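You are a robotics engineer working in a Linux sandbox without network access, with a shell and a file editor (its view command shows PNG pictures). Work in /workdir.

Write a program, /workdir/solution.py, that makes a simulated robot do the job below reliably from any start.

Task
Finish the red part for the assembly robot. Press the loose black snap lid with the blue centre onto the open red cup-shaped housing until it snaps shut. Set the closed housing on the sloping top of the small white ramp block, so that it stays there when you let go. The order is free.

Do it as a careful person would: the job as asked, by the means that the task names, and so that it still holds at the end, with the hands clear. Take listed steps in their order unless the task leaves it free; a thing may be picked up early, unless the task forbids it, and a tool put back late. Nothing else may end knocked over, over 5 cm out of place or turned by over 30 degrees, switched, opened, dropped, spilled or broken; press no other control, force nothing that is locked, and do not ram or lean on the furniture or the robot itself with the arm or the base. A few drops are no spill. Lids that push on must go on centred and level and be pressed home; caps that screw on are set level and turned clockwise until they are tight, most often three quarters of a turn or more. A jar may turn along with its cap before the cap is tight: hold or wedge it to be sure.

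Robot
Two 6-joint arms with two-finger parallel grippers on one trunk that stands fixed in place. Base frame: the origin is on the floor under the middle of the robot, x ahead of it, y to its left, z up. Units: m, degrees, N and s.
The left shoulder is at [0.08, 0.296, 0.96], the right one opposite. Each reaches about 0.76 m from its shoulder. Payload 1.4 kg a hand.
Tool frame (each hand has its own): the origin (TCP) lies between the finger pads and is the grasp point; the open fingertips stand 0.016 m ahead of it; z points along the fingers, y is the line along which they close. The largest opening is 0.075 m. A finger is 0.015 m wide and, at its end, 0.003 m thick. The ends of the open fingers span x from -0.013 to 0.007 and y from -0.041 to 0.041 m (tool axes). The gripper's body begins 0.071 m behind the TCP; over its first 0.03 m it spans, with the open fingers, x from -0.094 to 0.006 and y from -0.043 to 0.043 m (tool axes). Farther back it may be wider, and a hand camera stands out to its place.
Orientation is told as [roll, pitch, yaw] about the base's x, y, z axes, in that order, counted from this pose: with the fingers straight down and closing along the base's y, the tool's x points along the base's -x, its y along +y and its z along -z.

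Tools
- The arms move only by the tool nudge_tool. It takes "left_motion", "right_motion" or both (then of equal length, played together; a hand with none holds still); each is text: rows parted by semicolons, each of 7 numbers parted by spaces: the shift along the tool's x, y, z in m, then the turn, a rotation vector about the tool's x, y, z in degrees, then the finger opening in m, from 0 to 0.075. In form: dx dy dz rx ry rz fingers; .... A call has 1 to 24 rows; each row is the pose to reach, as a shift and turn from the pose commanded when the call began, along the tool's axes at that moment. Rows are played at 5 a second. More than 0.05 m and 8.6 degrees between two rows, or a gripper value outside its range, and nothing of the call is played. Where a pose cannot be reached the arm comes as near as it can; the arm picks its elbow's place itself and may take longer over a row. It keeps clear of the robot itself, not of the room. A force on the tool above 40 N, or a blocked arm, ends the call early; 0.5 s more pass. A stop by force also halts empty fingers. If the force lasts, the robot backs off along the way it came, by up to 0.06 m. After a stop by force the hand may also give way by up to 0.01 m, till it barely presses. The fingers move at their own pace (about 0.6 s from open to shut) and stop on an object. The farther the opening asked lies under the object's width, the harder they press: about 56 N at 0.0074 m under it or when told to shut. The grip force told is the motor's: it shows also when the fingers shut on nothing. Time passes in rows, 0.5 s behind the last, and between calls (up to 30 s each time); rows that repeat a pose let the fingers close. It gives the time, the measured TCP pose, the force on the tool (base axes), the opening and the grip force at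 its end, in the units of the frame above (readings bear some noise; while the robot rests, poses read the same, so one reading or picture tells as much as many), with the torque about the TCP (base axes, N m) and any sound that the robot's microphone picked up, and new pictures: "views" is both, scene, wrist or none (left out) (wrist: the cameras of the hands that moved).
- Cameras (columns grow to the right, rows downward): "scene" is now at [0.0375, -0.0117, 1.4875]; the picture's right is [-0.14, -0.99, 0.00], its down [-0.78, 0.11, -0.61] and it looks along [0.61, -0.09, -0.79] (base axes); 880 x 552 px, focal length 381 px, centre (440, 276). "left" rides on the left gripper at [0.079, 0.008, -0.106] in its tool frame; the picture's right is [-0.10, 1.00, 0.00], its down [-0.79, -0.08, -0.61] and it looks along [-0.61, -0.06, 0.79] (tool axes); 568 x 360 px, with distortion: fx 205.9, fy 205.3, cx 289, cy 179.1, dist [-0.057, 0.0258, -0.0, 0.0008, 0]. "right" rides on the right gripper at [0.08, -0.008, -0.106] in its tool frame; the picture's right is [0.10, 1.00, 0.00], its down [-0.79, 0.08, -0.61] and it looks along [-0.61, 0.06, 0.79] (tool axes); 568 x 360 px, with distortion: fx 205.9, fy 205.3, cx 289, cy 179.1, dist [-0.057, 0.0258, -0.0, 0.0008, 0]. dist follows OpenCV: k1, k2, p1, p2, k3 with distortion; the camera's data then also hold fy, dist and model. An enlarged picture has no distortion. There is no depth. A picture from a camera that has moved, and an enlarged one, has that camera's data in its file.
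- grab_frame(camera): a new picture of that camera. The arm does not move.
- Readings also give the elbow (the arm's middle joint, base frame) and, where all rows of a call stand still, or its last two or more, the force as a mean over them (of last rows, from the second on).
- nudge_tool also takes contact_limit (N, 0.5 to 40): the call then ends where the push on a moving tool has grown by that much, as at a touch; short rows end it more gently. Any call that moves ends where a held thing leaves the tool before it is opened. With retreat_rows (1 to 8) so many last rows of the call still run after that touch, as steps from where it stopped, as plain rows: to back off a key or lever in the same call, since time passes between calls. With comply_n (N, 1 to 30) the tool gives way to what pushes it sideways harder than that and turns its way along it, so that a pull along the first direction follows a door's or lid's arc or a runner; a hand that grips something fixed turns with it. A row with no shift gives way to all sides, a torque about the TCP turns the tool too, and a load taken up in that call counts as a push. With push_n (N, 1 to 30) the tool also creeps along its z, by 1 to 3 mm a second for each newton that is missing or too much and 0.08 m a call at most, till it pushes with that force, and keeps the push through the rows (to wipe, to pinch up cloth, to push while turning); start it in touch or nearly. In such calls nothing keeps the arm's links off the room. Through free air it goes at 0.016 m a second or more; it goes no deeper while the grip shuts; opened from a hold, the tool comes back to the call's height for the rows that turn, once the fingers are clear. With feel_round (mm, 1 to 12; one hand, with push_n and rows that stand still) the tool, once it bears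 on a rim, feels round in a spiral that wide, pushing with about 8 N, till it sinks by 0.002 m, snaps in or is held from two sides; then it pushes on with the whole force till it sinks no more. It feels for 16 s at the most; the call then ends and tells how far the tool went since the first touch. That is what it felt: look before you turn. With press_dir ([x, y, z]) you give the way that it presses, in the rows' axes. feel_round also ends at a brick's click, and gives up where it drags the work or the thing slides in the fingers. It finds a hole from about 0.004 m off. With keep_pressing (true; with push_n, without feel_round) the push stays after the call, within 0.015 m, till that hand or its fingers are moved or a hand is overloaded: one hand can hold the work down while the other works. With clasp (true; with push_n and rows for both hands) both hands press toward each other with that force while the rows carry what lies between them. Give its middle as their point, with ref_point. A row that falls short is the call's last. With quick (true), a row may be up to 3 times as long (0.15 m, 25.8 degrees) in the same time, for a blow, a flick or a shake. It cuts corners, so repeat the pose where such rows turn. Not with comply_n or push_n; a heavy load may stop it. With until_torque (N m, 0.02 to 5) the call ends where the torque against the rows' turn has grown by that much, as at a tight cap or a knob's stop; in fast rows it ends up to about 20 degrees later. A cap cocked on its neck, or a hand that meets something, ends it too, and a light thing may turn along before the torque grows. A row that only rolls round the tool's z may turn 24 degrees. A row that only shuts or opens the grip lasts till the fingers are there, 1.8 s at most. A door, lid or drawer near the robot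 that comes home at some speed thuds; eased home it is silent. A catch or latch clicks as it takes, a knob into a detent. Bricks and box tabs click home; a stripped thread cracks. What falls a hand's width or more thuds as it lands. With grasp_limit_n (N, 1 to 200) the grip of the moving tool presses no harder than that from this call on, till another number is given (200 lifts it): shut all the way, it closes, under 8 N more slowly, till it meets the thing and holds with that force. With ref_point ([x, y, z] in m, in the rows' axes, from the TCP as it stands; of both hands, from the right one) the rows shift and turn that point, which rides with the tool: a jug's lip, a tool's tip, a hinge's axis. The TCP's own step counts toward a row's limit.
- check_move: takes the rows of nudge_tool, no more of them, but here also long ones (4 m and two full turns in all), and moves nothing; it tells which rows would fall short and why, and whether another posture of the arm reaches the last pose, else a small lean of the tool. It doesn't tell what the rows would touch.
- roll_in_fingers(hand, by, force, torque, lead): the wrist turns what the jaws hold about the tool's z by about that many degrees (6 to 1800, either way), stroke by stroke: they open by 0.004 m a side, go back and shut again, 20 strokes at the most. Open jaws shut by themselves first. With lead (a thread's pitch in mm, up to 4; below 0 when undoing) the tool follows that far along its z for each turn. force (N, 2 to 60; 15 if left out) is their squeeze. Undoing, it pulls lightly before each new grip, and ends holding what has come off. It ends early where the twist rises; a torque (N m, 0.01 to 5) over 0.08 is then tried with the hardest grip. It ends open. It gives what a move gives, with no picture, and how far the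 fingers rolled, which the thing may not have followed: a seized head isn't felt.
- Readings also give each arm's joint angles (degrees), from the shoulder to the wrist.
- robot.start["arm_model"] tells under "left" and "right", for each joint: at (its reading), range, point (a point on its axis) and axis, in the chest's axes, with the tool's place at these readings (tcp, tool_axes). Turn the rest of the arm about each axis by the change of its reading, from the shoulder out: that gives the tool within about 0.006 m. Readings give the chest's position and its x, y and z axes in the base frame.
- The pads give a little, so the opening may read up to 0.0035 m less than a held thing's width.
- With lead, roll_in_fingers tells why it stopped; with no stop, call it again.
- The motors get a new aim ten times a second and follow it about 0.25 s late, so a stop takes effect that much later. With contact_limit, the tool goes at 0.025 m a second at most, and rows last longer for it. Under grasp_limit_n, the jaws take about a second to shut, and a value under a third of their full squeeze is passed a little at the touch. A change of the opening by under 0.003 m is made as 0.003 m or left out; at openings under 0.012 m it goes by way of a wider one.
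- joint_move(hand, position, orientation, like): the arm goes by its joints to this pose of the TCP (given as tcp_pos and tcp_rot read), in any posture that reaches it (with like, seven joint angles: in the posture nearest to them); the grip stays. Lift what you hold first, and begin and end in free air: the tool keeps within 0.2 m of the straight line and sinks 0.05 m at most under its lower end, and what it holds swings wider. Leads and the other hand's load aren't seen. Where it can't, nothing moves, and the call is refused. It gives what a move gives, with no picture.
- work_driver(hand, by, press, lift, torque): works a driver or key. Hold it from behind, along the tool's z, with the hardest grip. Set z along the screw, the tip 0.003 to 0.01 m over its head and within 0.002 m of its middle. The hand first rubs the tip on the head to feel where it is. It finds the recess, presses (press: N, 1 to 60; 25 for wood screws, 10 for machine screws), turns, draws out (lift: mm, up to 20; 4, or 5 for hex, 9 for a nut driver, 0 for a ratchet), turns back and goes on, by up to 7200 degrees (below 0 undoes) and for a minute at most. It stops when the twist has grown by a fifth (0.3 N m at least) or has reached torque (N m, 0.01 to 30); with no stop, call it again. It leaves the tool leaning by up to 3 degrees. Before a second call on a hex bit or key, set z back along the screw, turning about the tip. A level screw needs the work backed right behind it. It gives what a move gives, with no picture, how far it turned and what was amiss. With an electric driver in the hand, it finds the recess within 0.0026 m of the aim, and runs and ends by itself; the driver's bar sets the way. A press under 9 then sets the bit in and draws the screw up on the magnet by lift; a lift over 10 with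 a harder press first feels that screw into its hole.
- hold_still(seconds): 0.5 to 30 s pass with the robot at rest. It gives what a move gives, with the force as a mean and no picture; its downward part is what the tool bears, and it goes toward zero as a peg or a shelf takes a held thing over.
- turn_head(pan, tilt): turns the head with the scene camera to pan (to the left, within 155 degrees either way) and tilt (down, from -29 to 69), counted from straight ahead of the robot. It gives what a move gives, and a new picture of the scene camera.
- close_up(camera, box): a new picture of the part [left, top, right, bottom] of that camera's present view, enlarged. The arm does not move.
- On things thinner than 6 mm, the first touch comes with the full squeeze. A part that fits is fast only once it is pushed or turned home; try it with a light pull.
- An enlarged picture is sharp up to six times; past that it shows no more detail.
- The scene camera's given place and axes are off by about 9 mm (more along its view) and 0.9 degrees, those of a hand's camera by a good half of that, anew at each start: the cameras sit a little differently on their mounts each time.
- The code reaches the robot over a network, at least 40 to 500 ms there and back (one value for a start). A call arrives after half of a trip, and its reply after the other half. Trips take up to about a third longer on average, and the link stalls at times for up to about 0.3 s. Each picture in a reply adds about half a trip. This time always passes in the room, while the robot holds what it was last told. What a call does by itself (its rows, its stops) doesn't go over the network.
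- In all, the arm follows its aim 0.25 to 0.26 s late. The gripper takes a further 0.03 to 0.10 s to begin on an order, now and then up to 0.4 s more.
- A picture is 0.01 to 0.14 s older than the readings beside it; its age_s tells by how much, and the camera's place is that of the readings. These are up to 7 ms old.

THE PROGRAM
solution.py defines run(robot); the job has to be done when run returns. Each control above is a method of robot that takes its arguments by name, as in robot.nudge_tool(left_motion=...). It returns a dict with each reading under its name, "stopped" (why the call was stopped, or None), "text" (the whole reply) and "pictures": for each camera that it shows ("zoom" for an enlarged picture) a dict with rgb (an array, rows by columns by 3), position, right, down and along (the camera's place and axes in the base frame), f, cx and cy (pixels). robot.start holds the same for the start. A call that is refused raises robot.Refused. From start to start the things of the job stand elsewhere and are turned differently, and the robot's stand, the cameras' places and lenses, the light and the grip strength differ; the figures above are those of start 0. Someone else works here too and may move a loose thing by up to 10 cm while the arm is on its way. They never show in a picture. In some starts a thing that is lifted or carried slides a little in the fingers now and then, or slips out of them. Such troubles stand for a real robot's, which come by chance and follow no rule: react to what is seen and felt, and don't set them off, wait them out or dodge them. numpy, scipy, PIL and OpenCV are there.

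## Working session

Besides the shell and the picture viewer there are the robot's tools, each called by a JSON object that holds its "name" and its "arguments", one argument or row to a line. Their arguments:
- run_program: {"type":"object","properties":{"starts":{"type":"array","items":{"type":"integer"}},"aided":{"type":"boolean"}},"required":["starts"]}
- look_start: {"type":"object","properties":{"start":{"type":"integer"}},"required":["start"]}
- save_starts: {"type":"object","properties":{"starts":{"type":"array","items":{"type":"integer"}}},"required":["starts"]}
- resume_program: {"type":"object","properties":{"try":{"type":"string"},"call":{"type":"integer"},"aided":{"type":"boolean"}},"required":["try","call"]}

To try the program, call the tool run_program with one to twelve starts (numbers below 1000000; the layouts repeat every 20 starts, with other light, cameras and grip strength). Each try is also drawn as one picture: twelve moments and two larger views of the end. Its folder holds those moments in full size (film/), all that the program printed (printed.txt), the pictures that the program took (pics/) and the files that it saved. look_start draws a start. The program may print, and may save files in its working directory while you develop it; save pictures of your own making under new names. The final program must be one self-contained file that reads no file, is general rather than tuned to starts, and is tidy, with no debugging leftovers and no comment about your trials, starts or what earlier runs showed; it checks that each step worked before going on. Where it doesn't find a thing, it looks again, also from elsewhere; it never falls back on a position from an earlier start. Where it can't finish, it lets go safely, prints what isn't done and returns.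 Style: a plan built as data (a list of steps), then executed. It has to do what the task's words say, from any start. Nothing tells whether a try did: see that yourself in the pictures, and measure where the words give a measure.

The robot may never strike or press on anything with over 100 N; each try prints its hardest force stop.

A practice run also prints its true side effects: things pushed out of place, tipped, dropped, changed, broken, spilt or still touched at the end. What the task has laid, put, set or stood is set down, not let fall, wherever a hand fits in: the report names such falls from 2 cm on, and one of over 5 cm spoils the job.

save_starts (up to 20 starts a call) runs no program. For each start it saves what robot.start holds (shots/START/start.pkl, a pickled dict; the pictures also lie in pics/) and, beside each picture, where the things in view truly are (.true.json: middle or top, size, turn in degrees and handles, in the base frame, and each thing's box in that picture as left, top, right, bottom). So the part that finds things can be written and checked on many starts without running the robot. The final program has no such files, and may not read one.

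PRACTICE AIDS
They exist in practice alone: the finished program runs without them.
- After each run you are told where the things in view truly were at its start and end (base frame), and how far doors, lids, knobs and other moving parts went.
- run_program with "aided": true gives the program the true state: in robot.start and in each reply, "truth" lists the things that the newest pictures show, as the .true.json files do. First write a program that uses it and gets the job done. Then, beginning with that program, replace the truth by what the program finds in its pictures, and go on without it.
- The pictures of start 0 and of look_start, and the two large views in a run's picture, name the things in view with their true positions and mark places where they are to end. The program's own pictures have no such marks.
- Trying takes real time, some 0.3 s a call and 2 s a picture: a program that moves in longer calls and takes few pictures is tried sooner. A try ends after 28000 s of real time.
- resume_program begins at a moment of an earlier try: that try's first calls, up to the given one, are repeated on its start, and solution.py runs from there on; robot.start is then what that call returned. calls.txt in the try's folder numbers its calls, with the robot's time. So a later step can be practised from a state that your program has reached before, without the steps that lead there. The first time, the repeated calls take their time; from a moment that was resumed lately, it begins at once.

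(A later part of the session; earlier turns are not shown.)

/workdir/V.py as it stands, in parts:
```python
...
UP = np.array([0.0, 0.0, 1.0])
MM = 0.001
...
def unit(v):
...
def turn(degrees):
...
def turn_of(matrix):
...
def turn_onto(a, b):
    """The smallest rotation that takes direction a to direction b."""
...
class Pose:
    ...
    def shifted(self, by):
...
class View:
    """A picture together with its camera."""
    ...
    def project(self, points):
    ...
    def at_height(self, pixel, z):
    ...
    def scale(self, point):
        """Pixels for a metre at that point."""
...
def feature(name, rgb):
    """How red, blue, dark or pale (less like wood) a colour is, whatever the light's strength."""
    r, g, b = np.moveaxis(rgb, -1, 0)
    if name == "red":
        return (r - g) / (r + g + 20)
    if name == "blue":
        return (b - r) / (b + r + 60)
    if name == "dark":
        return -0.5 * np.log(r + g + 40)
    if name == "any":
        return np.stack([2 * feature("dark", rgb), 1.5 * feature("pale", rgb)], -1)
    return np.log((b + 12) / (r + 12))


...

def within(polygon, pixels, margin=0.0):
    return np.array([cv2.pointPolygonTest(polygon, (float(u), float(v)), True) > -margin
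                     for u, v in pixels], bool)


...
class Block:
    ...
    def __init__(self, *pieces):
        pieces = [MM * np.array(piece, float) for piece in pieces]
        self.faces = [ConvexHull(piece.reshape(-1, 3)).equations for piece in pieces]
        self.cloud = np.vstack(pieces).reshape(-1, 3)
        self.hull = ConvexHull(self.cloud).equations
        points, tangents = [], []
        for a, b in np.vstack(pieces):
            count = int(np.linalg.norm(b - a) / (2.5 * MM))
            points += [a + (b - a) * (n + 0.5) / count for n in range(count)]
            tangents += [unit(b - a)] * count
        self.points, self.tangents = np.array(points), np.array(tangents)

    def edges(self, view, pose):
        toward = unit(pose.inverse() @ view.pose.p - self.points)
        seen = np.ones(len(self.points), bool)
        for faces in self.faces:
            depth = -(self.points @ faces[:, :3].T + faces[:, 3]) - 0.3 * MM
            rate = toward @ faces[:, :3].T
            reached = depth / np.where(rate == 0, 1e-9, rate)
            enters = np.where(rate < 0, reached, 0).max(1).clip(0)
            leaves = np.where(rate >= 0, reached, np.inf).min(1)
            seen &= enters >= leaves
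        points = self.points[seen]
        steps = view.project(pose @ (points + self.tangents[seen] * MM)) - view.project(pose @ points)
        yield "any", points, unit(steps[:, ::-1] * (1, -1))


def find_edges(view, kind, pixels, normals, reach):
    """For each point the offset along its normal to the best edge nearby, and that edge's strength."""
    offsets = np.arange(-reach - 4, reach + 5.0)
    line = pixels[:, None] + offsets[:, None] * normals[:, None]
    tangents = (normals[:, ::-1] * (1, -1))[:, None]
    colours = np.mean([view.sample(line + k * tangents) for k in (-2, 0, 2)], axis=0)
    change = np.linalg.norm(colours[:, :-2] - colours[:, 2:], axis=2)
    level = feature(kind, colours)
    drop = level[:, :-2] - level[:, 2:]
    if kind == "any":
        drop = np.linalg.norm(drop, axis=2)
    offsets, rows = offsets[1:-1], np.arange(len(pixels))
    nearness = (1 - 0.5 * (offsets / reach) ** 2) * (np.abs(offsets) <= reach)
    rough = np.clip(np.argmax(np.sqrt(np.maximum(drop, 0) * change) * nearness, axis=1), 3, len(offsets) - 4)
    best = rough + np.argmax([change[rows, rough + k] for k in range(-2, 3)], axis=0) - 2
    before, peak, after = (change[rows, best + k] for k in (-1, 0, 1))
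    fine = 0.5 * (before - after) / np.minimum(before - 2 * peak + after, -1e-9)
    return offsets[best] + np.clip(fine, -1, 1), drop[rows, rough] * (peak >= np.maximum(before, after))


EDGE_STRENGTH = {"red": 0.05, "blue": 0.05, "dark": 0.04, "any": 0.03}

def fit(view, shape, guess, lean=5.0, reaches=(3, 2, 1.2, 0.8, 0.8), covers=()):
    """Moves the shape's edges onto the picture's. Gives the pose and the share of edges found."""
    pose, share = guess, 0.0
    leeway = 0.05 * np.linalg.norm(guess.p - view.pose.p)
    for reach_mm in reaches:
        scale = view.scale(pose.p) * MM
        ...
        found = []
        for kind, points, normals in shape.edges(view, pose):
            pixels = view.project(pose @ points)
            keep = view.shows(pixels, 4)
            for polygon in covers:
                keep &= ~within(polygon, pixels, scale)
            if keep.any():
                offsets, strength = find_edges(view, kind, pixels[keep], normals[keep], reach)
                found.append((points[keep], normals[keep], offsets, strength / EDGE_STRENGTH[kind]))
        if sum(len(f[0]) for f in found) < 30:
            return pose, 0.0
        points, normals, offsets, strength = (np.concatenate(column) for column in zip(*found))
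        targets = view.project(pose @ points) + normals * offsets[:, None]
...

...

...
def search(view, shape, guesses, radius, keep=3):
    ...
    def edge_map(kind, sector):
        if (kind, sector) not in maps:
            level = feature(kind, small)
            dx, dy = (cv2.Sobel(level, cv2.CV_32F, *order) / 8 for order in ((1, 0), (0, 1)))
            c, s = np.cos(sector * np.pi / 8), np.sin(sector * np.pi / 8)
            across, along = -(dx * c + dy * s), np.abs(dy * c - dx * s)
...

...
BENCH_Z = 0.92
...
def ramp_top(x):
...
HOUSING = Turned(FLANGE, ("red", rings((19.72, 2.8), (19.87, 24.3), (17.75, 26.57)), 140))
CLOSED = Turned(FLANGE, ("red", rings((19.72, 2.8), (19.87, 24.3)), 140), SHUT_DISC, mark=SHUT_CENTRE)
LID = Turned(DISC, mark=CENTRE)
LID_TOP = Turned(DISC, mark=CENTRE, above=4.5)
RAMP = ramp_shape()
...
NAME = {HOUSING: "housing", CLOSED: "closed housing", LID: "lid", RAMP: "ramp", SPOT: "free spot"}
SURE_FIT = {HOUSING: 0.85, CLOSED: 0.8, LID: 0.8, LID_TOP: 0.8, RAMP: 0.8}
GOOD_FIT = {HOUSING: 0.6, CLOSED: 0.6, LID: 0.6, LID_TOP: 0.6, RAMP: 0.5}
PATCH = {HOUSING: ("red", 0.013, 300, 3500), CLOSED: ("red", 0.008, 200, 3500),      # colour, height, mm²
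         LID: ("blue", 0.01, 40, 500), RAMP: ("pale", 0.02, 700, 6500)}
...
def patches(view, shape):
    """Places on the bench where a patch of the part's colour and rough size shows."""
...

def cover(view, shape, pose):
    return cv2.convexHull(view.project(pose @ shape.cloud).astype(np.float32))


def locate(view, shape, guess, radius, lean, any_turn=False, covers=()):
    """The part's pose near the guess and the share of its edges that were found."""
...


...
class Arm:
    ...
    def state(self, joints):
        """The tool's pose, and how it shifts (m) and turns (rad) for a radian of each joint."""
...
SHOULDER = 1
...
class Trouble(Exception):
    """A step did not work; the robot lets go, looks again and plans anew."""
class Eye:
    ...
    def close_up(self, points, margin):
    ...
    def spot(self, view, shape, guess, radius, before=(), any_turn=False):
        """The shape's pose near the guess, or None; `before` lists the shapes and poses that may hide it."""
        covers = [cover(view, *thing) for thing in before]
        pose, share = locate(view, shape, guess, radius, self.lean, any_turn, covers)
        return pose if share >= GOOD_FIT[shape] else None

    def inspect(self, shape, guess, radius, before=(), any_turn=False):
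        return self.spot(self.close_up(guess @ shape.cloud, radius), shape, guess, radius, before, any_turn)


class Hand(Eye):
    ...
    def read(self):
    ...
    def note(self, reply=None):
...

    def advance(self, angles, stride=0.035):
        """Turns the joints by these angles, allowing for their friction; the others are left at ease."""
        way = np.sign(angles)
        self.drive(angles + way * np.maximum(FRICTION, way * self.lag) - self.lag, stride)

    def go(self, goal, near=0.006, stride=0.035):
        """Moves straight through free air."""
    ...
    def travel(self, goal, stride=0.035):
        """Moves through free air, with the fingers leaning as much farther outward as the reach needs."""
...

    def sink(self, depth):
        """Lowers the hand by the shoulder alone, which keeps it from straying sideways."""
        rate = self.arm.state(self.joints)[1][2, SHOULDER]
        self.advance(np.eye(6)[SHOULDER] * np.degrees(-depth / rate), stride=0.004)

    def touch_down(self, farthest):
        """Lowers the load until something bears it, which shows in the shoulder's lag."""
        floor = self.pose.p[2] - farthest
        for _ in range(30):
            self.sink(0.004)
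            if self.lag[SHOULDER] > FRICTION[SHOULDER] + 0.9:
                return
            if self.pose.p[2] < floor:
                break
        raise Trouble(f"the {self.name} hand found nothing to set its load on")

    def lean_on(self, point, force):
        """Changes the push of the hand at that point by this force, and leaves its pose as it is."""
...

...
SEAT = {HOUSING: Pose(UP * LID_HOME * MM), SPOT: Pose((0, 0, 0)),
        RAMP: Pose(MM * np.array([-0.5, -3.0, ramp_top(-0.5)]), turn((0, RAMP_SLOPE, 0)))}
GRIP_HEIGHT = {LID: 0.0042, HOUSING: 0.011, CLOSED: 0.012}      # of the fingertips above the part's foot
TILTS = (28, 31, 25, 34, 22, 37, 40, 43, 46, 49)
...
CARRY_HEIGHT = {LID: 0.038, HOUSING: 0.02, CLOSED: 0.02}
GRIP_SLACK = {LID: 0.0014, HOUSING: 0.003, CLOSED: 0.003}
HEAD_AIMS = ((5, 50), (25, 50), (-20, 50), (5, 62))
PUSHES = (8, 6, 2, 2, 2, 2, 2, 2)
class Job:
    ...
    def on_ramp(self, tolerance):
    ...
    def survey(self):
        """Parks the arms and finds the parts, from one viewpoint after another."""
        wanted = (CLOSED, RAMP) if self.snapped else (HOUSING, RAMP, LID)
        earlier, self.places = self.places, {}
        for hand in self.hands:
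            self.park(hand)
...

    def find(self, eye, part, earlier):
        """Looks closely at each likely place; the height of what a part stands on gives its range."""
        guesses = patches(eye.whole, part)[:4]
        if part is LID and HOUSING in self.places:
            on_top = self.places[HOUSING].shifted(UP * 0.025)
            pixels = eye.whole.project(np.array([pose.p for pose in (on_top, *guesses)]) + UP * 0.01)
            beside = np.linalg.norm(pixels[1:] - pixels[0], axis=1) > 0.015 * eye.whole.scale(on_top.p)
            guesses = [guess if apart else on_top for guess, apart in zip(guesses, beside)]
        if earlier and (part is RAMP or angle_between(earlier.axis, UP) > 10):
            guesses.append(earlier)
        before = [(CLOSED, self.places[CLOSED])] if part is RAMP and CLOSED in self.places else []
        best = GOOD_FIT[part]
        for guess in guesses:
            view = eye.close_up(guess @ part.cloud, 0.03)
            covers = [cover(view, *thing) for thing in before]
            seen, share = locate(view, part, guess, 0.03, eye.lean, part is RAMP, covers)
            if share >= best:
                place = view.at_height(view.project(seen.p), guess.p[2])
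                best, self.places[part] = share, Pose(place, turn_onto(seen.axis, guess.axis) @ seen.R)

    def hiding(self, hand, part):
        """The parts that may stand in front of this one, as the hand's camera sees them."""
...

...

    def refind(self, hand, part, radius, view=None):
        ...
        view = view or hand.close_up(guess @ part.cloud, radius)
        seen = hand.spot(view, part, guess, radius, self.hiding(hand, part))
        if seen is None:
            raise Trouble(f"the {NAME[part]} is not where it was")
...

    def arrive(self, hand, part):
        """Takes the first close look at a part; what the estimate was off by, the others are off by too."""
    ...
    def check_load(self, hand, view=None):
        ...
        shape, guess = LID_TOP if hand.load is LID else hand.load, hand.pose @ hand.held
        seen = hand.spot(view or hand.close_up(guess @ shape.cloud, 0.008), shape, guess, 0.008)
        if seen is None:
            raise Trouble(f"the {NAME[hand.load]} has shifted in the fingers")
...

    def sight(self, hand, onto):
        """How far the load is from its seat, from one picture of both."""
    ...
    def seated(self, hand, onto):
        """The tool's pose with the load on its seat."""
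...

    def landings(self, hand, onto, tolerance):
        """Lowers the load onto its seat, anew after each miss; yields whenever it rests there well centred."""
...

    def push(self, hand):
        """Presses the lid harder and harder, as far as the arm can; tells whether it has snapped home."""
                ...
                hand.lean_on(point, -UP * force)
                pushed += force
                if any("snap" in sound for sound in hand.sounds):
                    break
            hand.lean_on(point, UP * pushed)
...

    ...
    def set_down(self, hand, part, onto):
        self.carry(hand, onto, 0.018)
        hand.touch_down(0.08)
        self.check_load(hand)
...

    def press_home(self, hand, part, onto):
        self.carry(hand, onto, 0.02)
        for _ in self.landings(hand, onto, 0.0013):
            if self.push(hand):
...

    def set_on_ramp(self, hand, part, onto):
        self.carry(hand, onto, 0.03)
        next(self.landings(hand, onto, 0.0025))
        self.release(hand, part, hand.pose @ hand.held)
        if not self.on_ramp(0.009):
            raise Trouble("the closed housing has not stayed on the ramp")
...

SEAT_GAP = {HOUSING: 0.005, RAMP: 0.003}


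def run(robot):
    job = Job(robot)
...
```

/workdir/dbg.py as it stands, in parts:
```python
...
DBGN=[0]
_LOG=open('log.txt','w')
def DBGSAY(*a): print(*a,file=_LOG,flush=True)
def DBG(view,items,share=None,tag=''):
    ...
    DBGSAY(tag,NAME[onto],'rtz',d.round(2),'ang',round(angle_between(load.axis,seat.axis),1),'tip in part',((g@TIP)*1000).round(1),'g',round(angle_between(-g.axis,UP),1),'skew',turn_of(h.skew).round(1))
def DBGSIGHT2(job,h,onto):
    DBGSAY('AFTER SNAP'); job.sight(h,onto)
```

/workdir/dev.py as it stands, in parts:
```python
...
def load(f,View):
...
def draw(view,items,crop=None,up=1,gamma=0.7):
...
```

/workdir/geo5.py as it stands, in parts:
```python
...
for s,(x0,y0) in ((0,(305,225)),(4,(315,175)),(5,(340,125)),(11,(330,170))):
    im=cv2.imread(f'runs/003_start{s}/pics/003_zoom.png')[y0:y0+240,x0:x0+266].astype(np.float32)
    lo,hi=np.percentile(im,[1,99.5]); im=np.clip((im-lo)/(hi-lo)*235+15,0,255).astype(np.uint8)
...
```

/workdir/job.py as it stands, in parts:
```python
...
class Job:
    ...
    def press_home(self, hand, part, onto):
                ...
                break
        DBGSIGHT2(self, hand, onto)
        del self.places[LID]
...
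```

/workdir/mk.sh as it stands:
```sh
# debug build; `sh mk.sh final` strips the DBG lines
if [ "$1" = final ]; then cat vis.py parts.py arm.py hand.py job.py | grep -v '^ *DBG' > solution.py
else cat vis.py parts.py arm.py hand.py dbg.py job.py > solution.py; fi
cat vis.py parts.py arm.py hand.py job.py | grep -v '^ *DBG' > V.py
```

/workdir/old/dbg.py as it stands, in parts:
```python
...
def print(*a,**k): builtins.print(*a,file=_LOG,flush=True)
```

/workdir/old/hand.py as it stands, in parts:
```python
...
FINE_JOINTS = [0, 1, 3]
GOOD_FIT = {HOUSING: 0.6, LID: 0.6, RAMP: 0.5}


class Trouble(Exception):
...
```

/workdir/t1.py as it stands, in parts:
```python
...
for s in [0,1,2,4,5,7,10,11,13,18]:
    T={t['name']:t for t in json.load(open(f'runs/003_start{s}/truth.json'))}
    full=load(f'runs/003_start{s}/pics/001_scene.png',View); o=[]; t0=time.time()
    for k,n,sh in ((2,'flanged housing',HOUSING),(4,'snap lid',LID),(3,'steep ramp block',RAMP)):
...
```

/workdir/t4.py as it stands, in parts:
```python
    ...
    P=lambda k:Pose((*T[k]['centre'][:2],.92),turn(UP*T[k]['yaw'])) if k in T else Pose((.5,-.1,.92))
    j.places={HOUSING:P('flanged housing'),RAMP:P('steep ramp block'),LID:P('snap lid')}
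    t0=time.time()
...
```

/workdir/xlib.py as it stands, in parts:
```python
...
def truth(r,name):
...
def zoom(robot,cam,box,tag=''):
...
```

View /workdir/view/a.png

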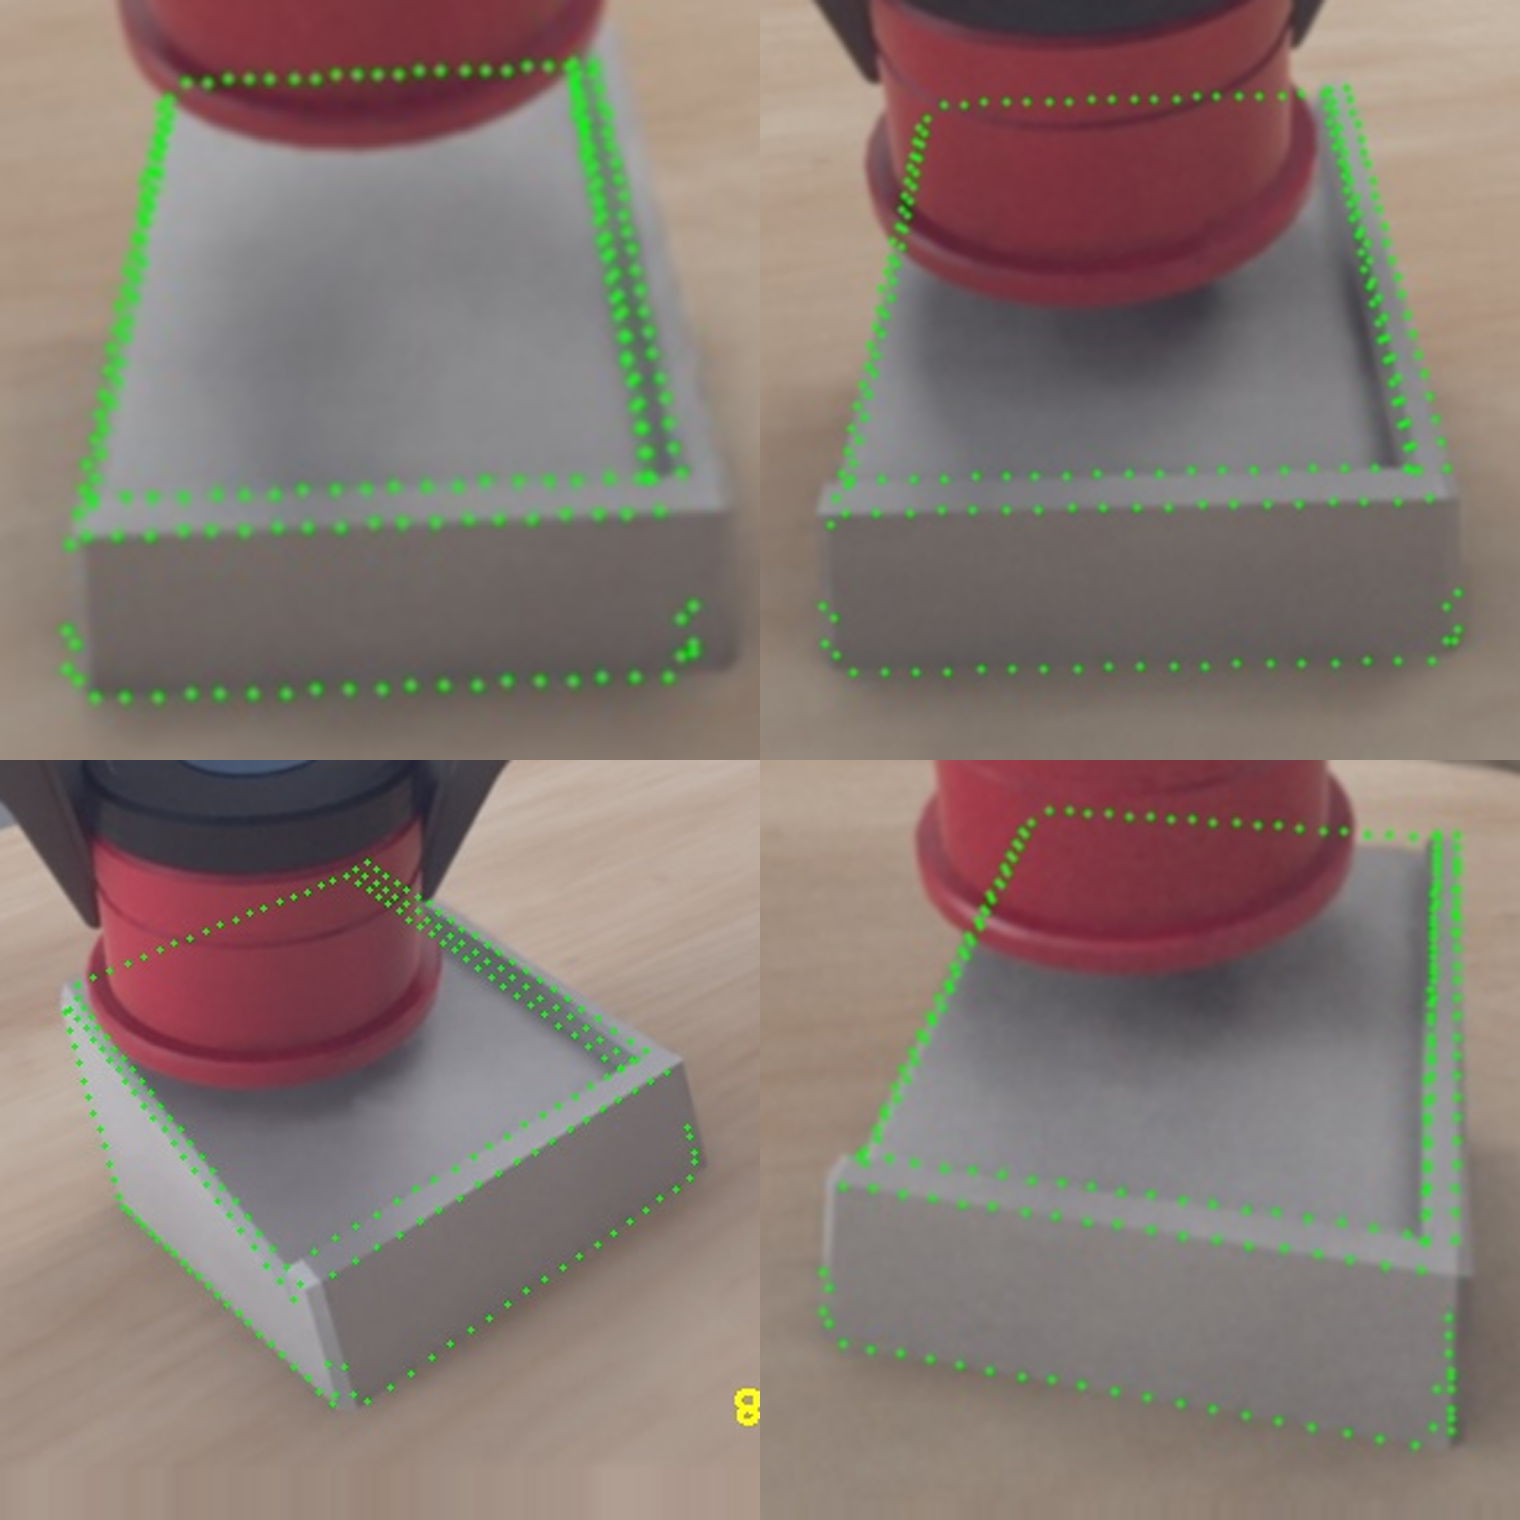

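```bash
cd /workdir && python3 - <<'E'
s=open('vis.py').read()
s=s.replace('''        pieces = [MM * np.array(piece, float) for piece in pieces]
        self.faces = [ConvexHull(piece.reshape(-1, 3)).equations for piece in pieces]
''','''        pieces = [MM * np.array(piece, float) for piece in pieces]
        self.corners = [piece.reshape(-1, 3) for piece in pieces]
        self.faces = [ConvexHull(corners).equations for corners in self.corners]
''')
s=s.replace('''        steps = view.project(pose @ (points + self.tangents[seen] * MM)) - view.project(pose @ points)
        yield "any", points, unit(steps[:, ::-1] * (1, -1))
''','''        pixels = view.project(pose @ points)
        steps = view.project(pose @ (points + self.tangents[seen] * MM)) - pixels
        normals = unit(steps[:, ::-1] * (1, -1))
        outlines = [cover(view, corners, pose) for corners in self.corners]
        ahead, behind = (~np.any([within(polygon, pixels + normals * way * view.scale(pose.p) * 0.1 * MM)
                                  for polygon in outlines], axis=0) for way in (1, -1))
        rim = ahead | behind
        yield "pale", points[rim], np.where(ahead[:, None], normals, -normals)[rim]
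        yield "dark edge", points[~rim], normals[~rim]
''')
s=s.replace('''def within(polygon''','''def cover(view, cloud, pose):
    return cv2.convexHull(view.project(pose @ cloud).astype(np.float32))


def within(polygon''')
s=s.replace('''    if name == "dark":
        return -0.5 * np.log(r + g + 40)
    if name == "any":
        return np.stack([2 * feature("dark", rgb), 1.5 * feature("pale", rgb)], -1)
    return np.log((b + 12) / (r + 12))
''','''    if name == "pale":
        return np.log((b + 12) / (r + 12))
    shade = np.log(r + g + 40)
    return shade[..., None] if name == "shade" else np.stack([shade, 1.5 * feature("pale", rgb)], -1)
''')
s=s.replace('"dark edge"','"shade"')
s=s.replace('''"""How red, blue, dark or pale (less like wood) a colour is, whatever the light's strength."""''','''"""How red, blue or pale (less like wood) a colour is; "shade" and "any" give channels that may go either way."""''')
s=s.replace('''    if kind == "any":
        drop = np.linalg.norm(drop, axis=2)''','''    if drop.ndim == 3:
        drop = np.linalg.norm(drop, axis=2)''')
s=s.replace('''            level = feature(kind, small)
            dx, dy = (cv2.Sobel(level, cv2.CV_32F, *order) / 8 for order in ((1, 0), (0, 1)))
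''','''            level = feature(kind, small)
            dx, dy = (cv2.Sobel(level, cv2.CV_32F, *order).reshape(level.shape) / 8 for order in ((1, 0), (0, 1)))
''')
s=s.replace('''            if kind == "any":
                across, along''','''            if level.ndim == 3:
                across, along''')
s=s.replace('EDGE_STRENGTH = {"red": 0.05, "blue": 0.05, "dark": 0.04, "any": 0.03}','EDGE_STRENGTH = {"red": 0.05, "blue": 0.025, "pale": 0.02, "shade": 0.03, "any": 0.03}')
open('vis.py','w').write(s)

p=open('parts.py').read()
a=p.index('def cover('); b=p.index('def locate')
p=p[:a]+p[b:]
open('parts.py','w').write(p)

h=open('hand.py').read()
h=h.replace('''        covers = [cover(view, *thing) for thing in before]
        pose, share = locate(view, shape, guess, radius, self.lean, any_turn, covers)
        DBG(view, [(shape, pose)], share, NAME.get(shape, "lid top"))
        return pose if share >= GOOD_FIT[shape] else None

    def inspect(self, shape, guess, radius, before=(), any_turn=False):
        return self.spot(self.close_up(guess @ shape.cloud, radius), shape, guess, radius, before, any_turn)
''','''        covers = [cover(view, other.cloud, pose) for other, pose in before]
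        pose, share = locate(view, shape, guess, radius, self.lean, any_turn, covers)
        DBG(view, [(shape, pose)], share, NAME.get(shape, "lid top"))
        return pose, share
''')
h=h.replace('''"""The shape's pose near the guess, or None; `before` lists the shapes and poses that may hide it."""''','''"""The shape's pose near the guess and how well it fits; `before` lists shapes and poses that may hide it."""''')
a=h.index('    def sink('); b=h.index('    def lean_on')
h=h[:a]+'''    def sink(self, depth):
        """Lowers the hand by the shoulder alone, which keeps it from straying sideways."""
        rate = self.arm.state(self.joints)[1][2, SHOULDER]
        self.advance(np.eye(6)[SHOULDER] * np.degrees(-depth / rate), stride=0.004, loaded=depth > 0)

    def touch_down(self):
        """Lowers the load until something bears it, so that the hand sinks no farther."""
        patience = 6
        for _ in range(40):
            height = self.pose.p[2]
            self.sink(0.003)
            patience = 3 if height - self.pose.p[2] > 0.0012 else patience - 1
            if patience == 0:
                return
        raise Trouble(f"the {self.name} hand found nothing to set its load on")

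'''+h[b:]
h=h.replace('''    def advance(self, angles, stride=0.035):''','''    def advance(self, angles, stride=0.035, loaded=False):''')
h=h.replace('''way * self.lag) - self.lag, stride)''','''way * self.lag) - self.lag, stride, loaded=loaded)''')
open('hand.py','w').write(h)

j=open('job.py').read()
j=j.replace('''RAMP: Pose(MM * np.array([-0.5, -3.0, ramp_top(-0.5)])''','''RAMP: Pose(MM * np.array([1.0, -3.0, ramp_top(1.0)])''')
j=j.replace("GRIP_HEIGHT = {LID: 0.0042,","GRIP_HEIGHT = {LID: 0.0046,")
j=j.replace("GRIP_SLACK = {LID: 0.0014,","GRIP_SLACK = {LID: 0.0012,")
j=j.replace('''        wanted = (CLOSED, RAMP) if self.snapped else (HOUSING, RAMP, LID)
        earlier, self.places = self.places, {}
''','''        wanted = (RAMP, CLOSED) if self.snapped else (RAMP, HOUSING, LID)
        earlier, self.places = self.places, {}
''')
a=j.index('    def find(self'); b=j.index('    def hiding')
j=j[:a]+'''    def find(self, eye, part, earlier):
        """Looks closely at each likely place; the height of what a part stands on gives its range."""
        guesses = patches(eye.whole, part)[:4]
        if part is RAMP and earlier and all(np.linalg.norm(guess.p - earlier.p) > 0.03 for guess in guesses):
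            guesses.append(Pose((*earlier.p[:2], BENCH_Z)))
        under = {LID: HOUSING, CLOSED: RAMP}.get(part)
        if under in self.places:
            on_top = self.seat(under)
            shown = eye.whole.at_height(eye.whole.project(on_top @ (UP * PATCH[part][1])), BENCH_Z + PATCH[part][1])
            guesses = [on_top if np.linalg.norm((guess.p - shown)[:2]) < 0.03 else guess for guess in guesses]
        best = GOOD_FIT[part]
        for guess in guesses:
            view = eye.close_up(guess @ part.cloud, 0.03)
            seen, share = eye.spot(view, part, guess, 0.03, any_turn=part is RAMP)
            if share >= best:
                place = view.at_height(view.project(seen.p), guess.p[2])
                best, self.places[part] = share, Pose(place, turn_onto(seen.axis, guess.axis) @ seen.R)

'''+j[b:]
j=j.replace('''        seen = hand.spot(view, part, guess, radius, self.hiding(hand, part))
        if seen is None:''','''        seen, share = hand.spot(view, part, guess, radius, self.hiding(hand, part))
        if share < GOOD_FIT[part]:''')
j=j.replace('''        seen = hand.spot(view or hand.close_up(guess @ shape.cloud, 0.008), shape, guess, 0.008)
        if seen is None:''','''        seen, share = hand.spot(view or hand.close_up(guess @ shape.cloud, 0.008), shape, guess, 0.008)
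        if share < FAIR_FIT:''')
a=j.index('    def landings'); b=j.index('    def push')
j=j[:a]+'''    def landings(self, hand, onto):
        """Lowers the load to its seat, anew after each miss; yields whenever it is there and well centred."""
        off_centre, aimed_gap, widest_gap = LANDING[onto]
        self.arrive(hand, onto)
        hand.travel(self.seated(hand, onto).shifted(UP * 0.018), stride=0.012)
        self.sight(hand, onto)
        for _ in range(16):
            seat = self.seat(onto)
            R = turn_onto((hand.pose @ hand.held).axis, seat.axis) @ hand.pose.R
            hand.go(Pose(seat.p + UP * 0.01 - R @ hand.held.p, R), near=0.003, stride=0.01)
            miss = self.sight(hand, onto)
            for _ in range(4):
                if np.linalg.norm(miss[:2]) > off_centre:
                    break
                if miss[2] < widest_gap:
                    yield
                    miss = self.sight(hand, onto)
                    break
                hand.sink(miss[2] - aimed_gap)
                miss = self.sight(hand, onto)
            if miss[2] < 0.006:
                hand.sink(-0.007)
                self.sight(hand, onto)
        raise Trouble(f"the {NAME[hand.load]} does not come down on the middle of the {NAME[onto]}")

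'''+j[b:]
j=j.replace('''                pushed += force
''','''                pushed += force
                DBGSIGHT2(self, hand, HOUSING, f"UNDER {pushed}")
''')
j=j.replace("DBGSIGHT2(self, hand, onto)","DBGSIGHT2(self, hand, onto, 'AFTER')")
j=j.replace("self.landings(hand, onto, 0.0013)","self.landings(hand, onto)").replace("self.landings(hand, onto, 0.0025)","self.landings(hand, onto)")
j=j.replace("hand.touch_down(0.08)","hand.touch_down()")
j=j.replace('''

SEAT_GAP = {HOUSING: 0.005, RAMP: 0.003}
''','')
j=j.replace('''HEAD_AIMS =''','''LANDING = {HOUSING: (0.0014, 0.0015, 0.004), RAMP: (0.0022, 0.001, 0.003)}     # off centre, aimed gap, widest gap
HEAD_AIMS =''')
j=j.replace("if not self.on_ramp(0.009):","if not self.on_ramp(0.012):")
open('job.py','w').write(j)
p=open('parts.py').read()
p=p.replace('''LID: 0.6, LID_TOP: 0.6, RAMP: 0.5}
''','''LID: 0.6, RAMP: 0.5}
FAIR_FIT = 0.4
''')
open('parts.py','w').write(p)
d=open('dbg.py').read()
d=d[:d.index('def DBGSIGHT2')]+'''def DBGSIGHT2(job,h,onto,tag):
    keep=h.skew,dict(job.places),h.held
    DBGSAY(tag,end=' ')
    try: job.sight(h,onto)
    except Trouble: DBGSAY('SIGHT failed')
    if tag!='AFTER': h.skew,job.places,h.held=keep; h.note()
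import pickle
DBGCALL=[0]; _FITS=open('fits.pkl','wb')
_vi=View.__init__
def _view(self,picture): _vi(self,picture); self.call=DBGCALL[0]
View.__init__=_view
_locate=locate
def locate(view,shape,guess,radius,lean,any_turn=False,covers=()):
    r=_locate(view,shape,guess,radius,lean,any_turn,covers)
    pickle.dump(dict(n=DBGN[0]+1,call=view.call,cam=(view.pose.p,view.pose.R),shape=NAME.get(shape,'lid top'),guess=(guess.p,guess.R),radius=radius,lean=lean,any_turn=any_turn,covers=covers,pose=(r[0].p,r[0].R),share=r[1]),_FITS); _FITS.flush()
    return r
'''
d=d.replace("def DBGSAY(*a): print(*a,file=_LOG,flush=True)","_TAG=['']\ndef DBGSAY(*a,end=None):\n    if end: _TAG[0]=a[0]; return\n    if a[0]=='SIGHT' and _TAG[0]: a=(_TAG[0],)+a[1:]; _TAG[0]=''\n    print(*a,file=_LOG,flush=True)")
open('dbg.py','w').write(d)
open('dbg2.py','w').write('''

_run=run
class _Proxy:
    def __init__(s,r): s.r=r; s.start=r.start; s.Refused=r.Refused
    def __getattr__(s,k):
        def f(**a):
            DBGCALL[0]+=1
            return getattr(s.r,k)(**a)
        return f
def run(robot): _run(_Proxy(robot))
''')
E
sed -i 's/dbg.py job.py >/dbg.py job.py dbg2.py >/' mk.sh; sh mk.sh
cat > t5.py <<'E'
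from V import *
from dev import *
import sys
ims=[]
for s,n in ((13,k) for k in (75,77,80)): pass
E
grep -n "close_up" runs/017_start13/calls.txt | sed -n '24,40p'; ls runs/017_start13/pics | grep png | tr '\n' ' '
```

```text
57:57 54.6 s close_up
59:59 55.8 s close_up
61:61 57.4 s close_up
63:63 58.5 s close_up
65:65 61.4 s close_up
66:66 61.6 s close_up
68:68 63.3 s close_up
70:70 65.0 s close_up
83:83 76.5 s close_up
86:86 79.6 s close_up
89:89 81.8 s close_up
112:112 101.8 s close_up
117:117 106.4 s close_up
120:120 110.1 s close_up
132:132 121.5 s close_up
136:136 125.6 s close_up
140:140 129.9 s close_up
000_left.png 000_right.png 000_scene.png 002_scene.png 003_zoom.png 004_zoom.png 005_zoom.png 006_zoom.png 007_scene.png 010_zoom.png 011_zoom.png 013_zoom.png 015_zoom.png 017_zoom.png 020_zoom.png 022_zoom.png 024_zoom.png 025_zoom.png 028_zoom.png 031_zoom.png 033_zoom.png 035_zoom.png 043_zoom.png 048_zoom.png 053_zoom.png 059_zoom.png 060_zoom.png 063_zoom.png 065_zoom.png 067_zoom.png 069_zoom.png 072_zoom.png 074_zoom.png 075_zoom.png 077_zoom.png 080_zoom.png 095_zoom.png 098_zoom.png 102_zoom.png 128_zoom.png 131_scene.png 134_zoom.png 138_zoom.png 152_zoom.png 156_zoom.png 160_scene.png 161_zoom.png 162_zoom.png 163_zoom.png 164_zoom.png 165_scene.png 168_zoom.png 170_zoom.png 172_zoom.png 175_zoom.png 177_zoom.png 179_zoom.png 181_zoom.png 182_zoom.png 185_zoom.png 188_zoom.png 190_zoom.png 192_zoom.png 202_zoom.png 208_zoom.png 212_scene.png 213_zoom.png 214_zoom.png 215_zoom.png 216_zoom.png 217_zoom.png 218_scene.png 
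```

```bash
cd /workdir && rm dbg2.py && sed -i 's/ dbg2.py//' mk.sh && python3 - <<'E'
d=open('dbg.py').read()
d=d.replace("self.call=DBGCALL[0]","self.call=int(np.asarray(picture['rgb'],np.int64).sum())").replace("DBGCALL=[0]; ","")
open('dbg.py','w').write(d)
E
sh mk.sh; cat >> dev.py <<'E'
def fits(run,View,Pose,shape=None):
    """yields (record, view) for the recorded fits of a run"""
    import pickle
    idx={int(cv2.imread(f).astype(np.int64).sum()):f for f in glob.glob(run+'/pics/*zoom.png')}
    fh=open(run+'/fits.pkl','rb')
    while True:
        try: r=pickle.load(fh)
        except EOFError: return
        if (shape is None or r['shape'] in shape) and r['call'] in idx:
            v=load(idx[r['call']],View); v.pose=Pose(*r['cam']); r['guess']=Pose(*r['guess']); r['pose']=Pose(*r['pose'])
            yield r,v
E
cat > t5.py <<'E'
from V import *
from dev import *
import time
ims=[]
for s,ks,p,yaw in ((13,(75,77,80,95,98),(.522,.175,.918),158),):
  for k in ks:
    v=load(f'runs/017_start{s}/pics/{k:03d}_zoom.png',View)
    g=Pose(p,turn(UP*yaw)) if k==ks[0] else pose
    t0=time.time(); pose,sh=locate(v,RAMP,g,.035,6); print(k,pose.p,turn_of(pose.R),sh,time.time()-t0)
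    ims.append(cv2.resize(draw(v,[(RAMP,pose)]),(568,360)))
for s in [0,1,2,4,5,7,10,11,13,18]:
    T={t['name']:t for t in json.load(open(f'runs/003_start{s}/truth.json'))}
    full=load(f'runs/003_start{s}/pics/001_scene.png',View); t0=time.time(); n='steep ramp block'
    v=load(f'runs/003_start{s}/pics/003_zoom.png',View)
    g=min(patches(full,RAMP),key=lambda p:np.linalg.norm(p.p[:2]-T[n]['centre'][:2]))
    p,q=locate(v,RAMP,g,.03,1.5,any_turn=True)
    print(s,((p.p-np.r_[T[n]['centre'][:2],.92])*1000).round().astype(int),round(float(q),2),round((np.degrees(np.arctan2(p.R[1,0],p.R[0,0]))-T[n]['yaw']+180)%360-180,1),round(time.time()-t0,1))
cv2.imwrite('view/a.png',np.vstack([np.hstack(ims[:2]),np.hstack(ims[2:4])]))
E
export OMP_NUM_THREADS=1; python3 t5.py
```

```text
75 [0.5072 0.1801 0.9217] [  5.8571   3.1556 159.6191] 0.6733668341708543 0.7472403049468994
77 [0.5108 0.1791 0.9222] [ -0.7482   3.7636 160.5015] 0.5757575757575758 0.7001051902770996
80 [0.5142 0.1732 0.9172] [  6.2854   3.8391 157.7919] 0.6173469387755102 0.5529775619506836
95 [0.5326 0.1734 0.9213] [ -3.0832   3.7018 160.4475] 0.6040609137055838 0.5545778274536133
98 [0.5336 0.1712 0.9208] [  0.1835   3.872  159.185 ] 0.5515463917525774 0.6116104125976562
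0 [  9   9 -23] 0.88 -0.1 0.7
1 [-22  -4   5] 0.72 -1.6 0.7
2 [ 7 -7 13] 0.86 -0.1 0.6
4 [ 9 -1 -2] 0.81 0.6 0.8
5 [11 -8  3] 0.87 -0.4 0.7
7 [16 -8  7] 0.85 -2.4 0.8
10 [-9 -3  9] 0.79 0.7 0.6
11 [ 3 -5 -4] 0.91 0.2 0.8
13 [-4 10  7] 0.73 -0.1 0.8
18 [ 6  3 -7] 0.68 -0.8 0.7
```

View /workdir/view/a.png

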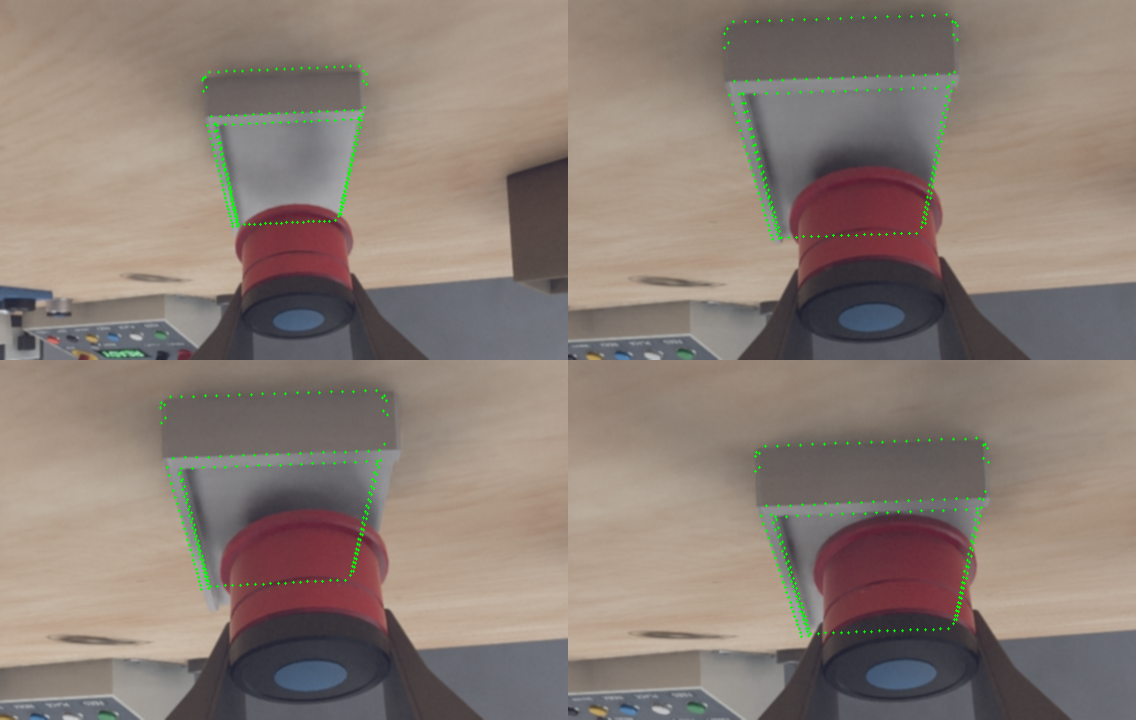

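{"name": "run_program", "arguments": {
  "starts": [0,2,3,5,9,14,15,16]
}}

```text
start 0: the program ran to its end; ended at 301 s after 272 calls; force stops 0; side effects: none; picture: runs/018_start0/film.png
truly, at the start (base frame, m): flanged housing middle [0.514, -0.045, 0.932], turned 53.0 degrees; steep ramp block middle [0.576, 0.085, 0.938], turned 52.0 degrees; snap lid middle [0.55, -0.111, 0.925], turned 0.0 degrees; card box middle [0.695, 0.288, 0.95], turned 21.0 degrees; workpiece middle [0.715, -0.281, 0.936], turned 120.0 degrees; blue kit tray middle [0.715, -0.306, 0.926], turned 0.0 degrees
truly, at the end (base frame, m): flanged housing middle [0.585, 0.091, 0.951], turned 66.0 degrees; steep ramp block middle [0.577, 0.085, 0.938], turned 51.0 degrees; workpiece middle [0.549, 0.76, 0.933], turned 50.0 degrees; bench scale tare button middle [0.644, -0.561, 0.939], slid to -0.0 (shut 0.0, open 0.002); workpiece middle [0.523, 0.796, 0.933], turned 0.0 degrees
truly, parts that move: bench scale tare button slides from 0 (shut) to 2 (open) mm: -0 at the start, -0 to -0 on the way, -0 at the end
Trying again: the ramp is hard to reach.
Trying again: the ramp is hard to reach.
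Trying again: the ramp is hard to reach.
Trying again: the ramp is hard to reach.
Done: the lid is snapped shut and the housing stands on the ramp.

start 2: the program ran to its end; ended at 121 s after 116 calls; force stops 0; side effects: none; picture: runs/018_start2/film.png
truly, at the start (base frame, m): flanged housing middle [0.555, 0.004, 0.932], turned -167.0 degrees; steep ramp block middle [0.478, 0.235, 0.938], turned -104.0 degrees; card box middle [0.645, 0.338, 0.95], turned 21.0 degrees; snap lid middle [0.5, -0.064, 0.925], turned 0.0 degrees
truly, at the end (base frame, m): flanged housing middle [0.473, 0.226, 0.951], turned -151.0 degrees; steep ramp block middle [0.478, 0.235, 0.938], turned -104.0 degrees; snap lid middle [0.472, 0.221, 0.964], turned 49.0 degrees; bench scale tare button middle [0.594, -0.514, 0.939], slid to -0.0 (shut 0.0, open 0.002); card box middle [0.645, 0.338, 0.95], turned 21.0 degrees; workpiece middle [0.499, 0.81, 0.933], turned 50.0 degrees; bench scale middle [0.68, -0.459, 0.929], turned -90.0 degrees; fixture board middle [0.669, 0.574, 0.923], turned 0.0 degrees; small plastic case middle [0.407, 0.668, 0.662], turned 0.0 degrees
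truly, parts that move: bench scale tare button slides from 0 (shut) to 2 (open) mm: -0 at the start, -0 to -0 on the way, -0 at the end; feed belt key slides from 0 (shut) to 3 (open) mm: -0 at the start, -0 to -0 on the way, -0 at the end
Done: the lid is snapped shut and the housing stands on the ramp.

start 3: the program ran to its end; ended at 90 s after 98 calls; force stops 0; side effects: none; picture: runs/018_start3/film.png
truly, at the start (base frame, m): flanged housing middle [0.463, -0.079, 0.932], turned 124.0 degrees; steep ramp block middle [0.491, 0.164, 0.938], turned 13.0 degrees; card box middle [0.645, 0.338, 0.95], turned 21.0 degrees; bench scale tare button middle [0.594, -0.603, 0.939], slid to -0.0 (shut 0.0, open 0.002); snap lid middle [0.5, -0.153, 0.925], turned 0.0 degrees
truly, at the end (base frame, m): flanged housing middle [0.501, 0.163, 0.951], turned 149.0 degrees; steep ramp block middle [0.491, 0.164, 0.938], turned 13.0 degrees; bench scale tare button middle [0.594, -0.603, 0.939], slid to -0.0 (shut 0.0, open 0.002); snap lid middle [0.507, 0.164, 0.964], turned 37.0 degrees; card box middle [0.645, 0.338, 0.95], turned 21.0 degrees; workpiece middle [0.499, 0.81, 0.933], turned 50.0 degrees; fixture board middle [0.669, 0.574, 0.923], turned 0.0 degrees
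truly, parts that move: bench scale tare button slides from 0 (shut) to 2 (open) mm: -0 at the start, -0 to -0 on the way, -0 at the end; feed belt key slides from 0 (shut) to 3 (open) mm: -0 at the start, -0 to -0 on the way, -0 at the end; place key slides from 0 (shut) to 3 (open) mm: -0 at the start, -0 to -0 on the way, -0 at the end
Done: the lid is snapped shut and the housing stands on the ramp.

start 5: the program ran to its end; ended at 184 s after 187 calls; force stops 0; side effects: none; picture: runs/018_start5/film.png
truly, at the start (base frame, m): flanged housing middle [0.423, 0.08, 0.932], turned 84.0 degrees; steep ramp block middle [0.49, 0.076, 0.938], turned -93.0 degrees; bench scale tare button middle [0.594, -0.518, 0.939], slid to -0.0 (shut 0.0, open 0.002); card box middle [0.645, 0.438, 0.95], turned 21.0 degrees; snap lid middle [0.5, -0.068, 0.925], turned 0.0 degrees
truly, at the end (base frame, m): flanged housing middle [0.518, 0.013, 0.951], turned 65.0 degrees; steep ramp block middle [0.52, 0.022, 0.938], turned -96.0 degrees; bench scale tare button middle [0.594, -0.518, 0.939], slid to -0.0 (shut 0.0, open 0.002); card box middle [0.645, 0.438, 0.95], turned 21.0 degrees; gauge probe middle [0.655, -0.625, 1.092], slid to -0.0 (shut 0.0, open 0.05); bench scale middle [0.68, -0.463, 0.929], turned -90.0 degrees
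truly, parts that move: bench scale tare button slides from 0 (shut) to 2 (open) mm: -0 at the start, -0 to -0 on the way, -0 at the end; feed belt key slides from 0 (shut) to 3 (open) mm: -0 at the start, -0 to -0 on the way, -0 at the end; place key slides from 0 (shut) to 3 (open) mm: -0 at the start, -0 to -0 on the way, -0 at the end; gauge probe slides from 0 (shut) to 50 (open) mm: -0 at the start, -0 to -0 on the way, -0 at the end
Trying again: the ramp is not where it was.
Done: the lid is snapped shut and the housing stands on the ramp.

start 9: the program ran to its end; ended at 396 s after 323 calls; force stops 0; side effects: none; picture: runs/018_start9/film.png
truly, at the start (base frame, m): flanged housing middle [0.497, -0.052, 0.932], turned 106.0 degrees; steep ramp block middle [0.485, 0.156, 0.938], turned 56.0 degrees; card box middle [0.645, 0.338, 0.95], turned 21.0 degrees; bench scale tare button middle [0.594, -0.575, 0.939], slid to -0.0 (shut 0.0, open 0.002); snap lid middle [0.5, -0.125, 0.925], turned 0.0 degrees
truly, at the end (base frame, m): flanged housing middle [0.496, 0.161, 0.951], turned 121.0 degrees; steep ramp block middle [0.485, 0.156, 0.938], turned 56.0 degrees; bench scale tare button middle [0.594, -0.575, 0.939], slid to -0.0 (shut 0.0, open 0.002); snap lid middle [0.499, 0.166, 0.964], turned 25.0 degrees; card box middle [0.645, 0.338, 0.95], turned 21.0 degrees; workpiece middle [0.499, 0.81, 0.933], turned 50.0 degrees; fixture board middle [0.669, 0.574, 0.923], turned 0.0 degrees
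truly, parts that move: bench scale tare button slides from 0 (shut) to 2 (open) mm: -0 at the start, -0 to -0 on the way, -0 at the end; feed belt key slides from 0 (shut) to 3 (open) mm: -0 at the start, -0 to -0 on the way, -0 at the end
Trying again: the lid does not come down on the middle of the housing.
Done: the lid is snapped shut and the housing stands on the ramp.

start 14: the program ran to its end; ended at 106 s after 111 calls; force stops 0; side effects: none; picture: runs/018_start14/film.png
truly, at the start (base frame, m): flanged housing middle [0.534, 0.161, 0.932], turned -86.0 degrees; steep ramp block middle [0.438, 0.165, 0.938], turned 2.0 degrees; snap lid middle [0.5, 0.013, 0.925], turned 0.0 degrees; card box middle [0.645, 0.388, 0.95], turned 21.0 degrees; bench scale tare button middle [0.594, -0.437, 0.939], slid to -0.0 (shut 0.0, open 0.002)
truly, at the end (base frame, m): flanged housing middle [0.448, 0.158, 0.951], turned -87.0 degrees; steep ramp block middle [0.439, 0.165, 0.938], turned 2.0 degrees; snap lid middle [0.454, 0.158, 0.964], turned 17.0 degrees; bench scale tare button middle [0.594, -0.437, 0.939], slid to -0.0 (shut 0.0, open 0.002); card box middle [0.645, 0.388, 0.95], turned 21.0 degrees
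truly, parts that move: bench scale tare button slides from 0 (shut) to 2 (open) mm: -0 at the start, -0 to -0 on the way, -0 at the end
Done: the lid is snapped shut and the housing stands on the ramp.

start 15: the program ran to its end; ended at 296 s after 69 calls; force stops 0; side effects: none; picture: runs/018_start15/film.png
truly, at the start (base frame, m): flanged housing middle [0.508, 0.031, 0.932], turned -104.0 degrees; steep ramp block middle [0.559, 0.201, 0.938], turned -14.0 degrees; bench scale tare button middle [0.594, -0.531, 0.939], slid to -0.0 (shut 0.0, open 0.002); card box middle [0.645, 0.438, 0.95], turned 21.0 degrees; snap lid middle [0.5, -0.081, 0.925], turned 0.0 degrees
truly, at the end (base frame, m): flanged housing middle [0.481, 0.076, 0.932], turned -107.0 degrees; steep ramp block middle [0.559, 0.201, 0.938], turned -14.0 degrees; bench scale tare button middle [0.594, -0.531, 0.939], slid to -0.0 (shut 0.0, open 0.002); card box middle [0.645, 0.438, 0.95], turned 21.0 degrees
truly, parts that move: bench scale tare button slides from 0 (shut) to 2 (open) mm: -0 at the start, -0 to -0 on the way, -0 at the end; feed belt key slides from 0 (shut) to 3 (open) mm: -0 at the start, -0 to -0 on the way, -0 at the end
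Trying again: the housing is not where it was.
Trying again: the parts are out of reach.
Trying again: the parts are out of reach.
Trying again: the parts are out of reach.
Trying again: the parts are out of reach.
Trying again: the parts are out of reach.
Trying again: the parts are out of reach.
Trying again: the parts are out of reach.
Trying again: the parts are out of reach.
Trying again: the parts are out of reach.
Not done.

start 16: the program ran to its end; ended at 155 s after 179 calls; force stops 0; side effects: none; picture: runs/018_start16/film.png
truly, at the start (base frame, m): flanged housing middle [0.498, 0.092, 0.932], turned -173.0 degrees; steep ramp block middle [0.492, 0.36, 0.938], turned -34.0 degrees; snap lid middle [0.5, 0.025, 0.925], turned 0.0 degrees; card box middle [0.645, 0.388, 0.95], turned 21.0 degrees; bench scale tare button middle [0.594, -0.425, 0.939], slid to -0.0 (shut 0.0, open 0.002)
truly, at the end (base frame, m): flanged housing middle [0.497, 0.35, 0.951], turned -135.0 degrees; steep ramp block middle [0.492, 0.36, 0.938], turned -34.0 degrees; snap lid middle [0.502, 0.347, 0.964], turned 40.0 degrees; bench scale tare button middle [0.594, -0.425, 0.939], slid to -0.0 (shut 0.0, open 0.002); card box middle [0.645, 0.388, 0.95], turned 21.0 degrees
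truly, parts that move: bench scale tare button slides from 0 (shut) to 2 (open) mm: -0 at the start, -0 to -0 on the way, -0 at the end
Trying again: the housing is not where it was.
Done: the lid is snapped shut and the housing stands on the ramp.
```

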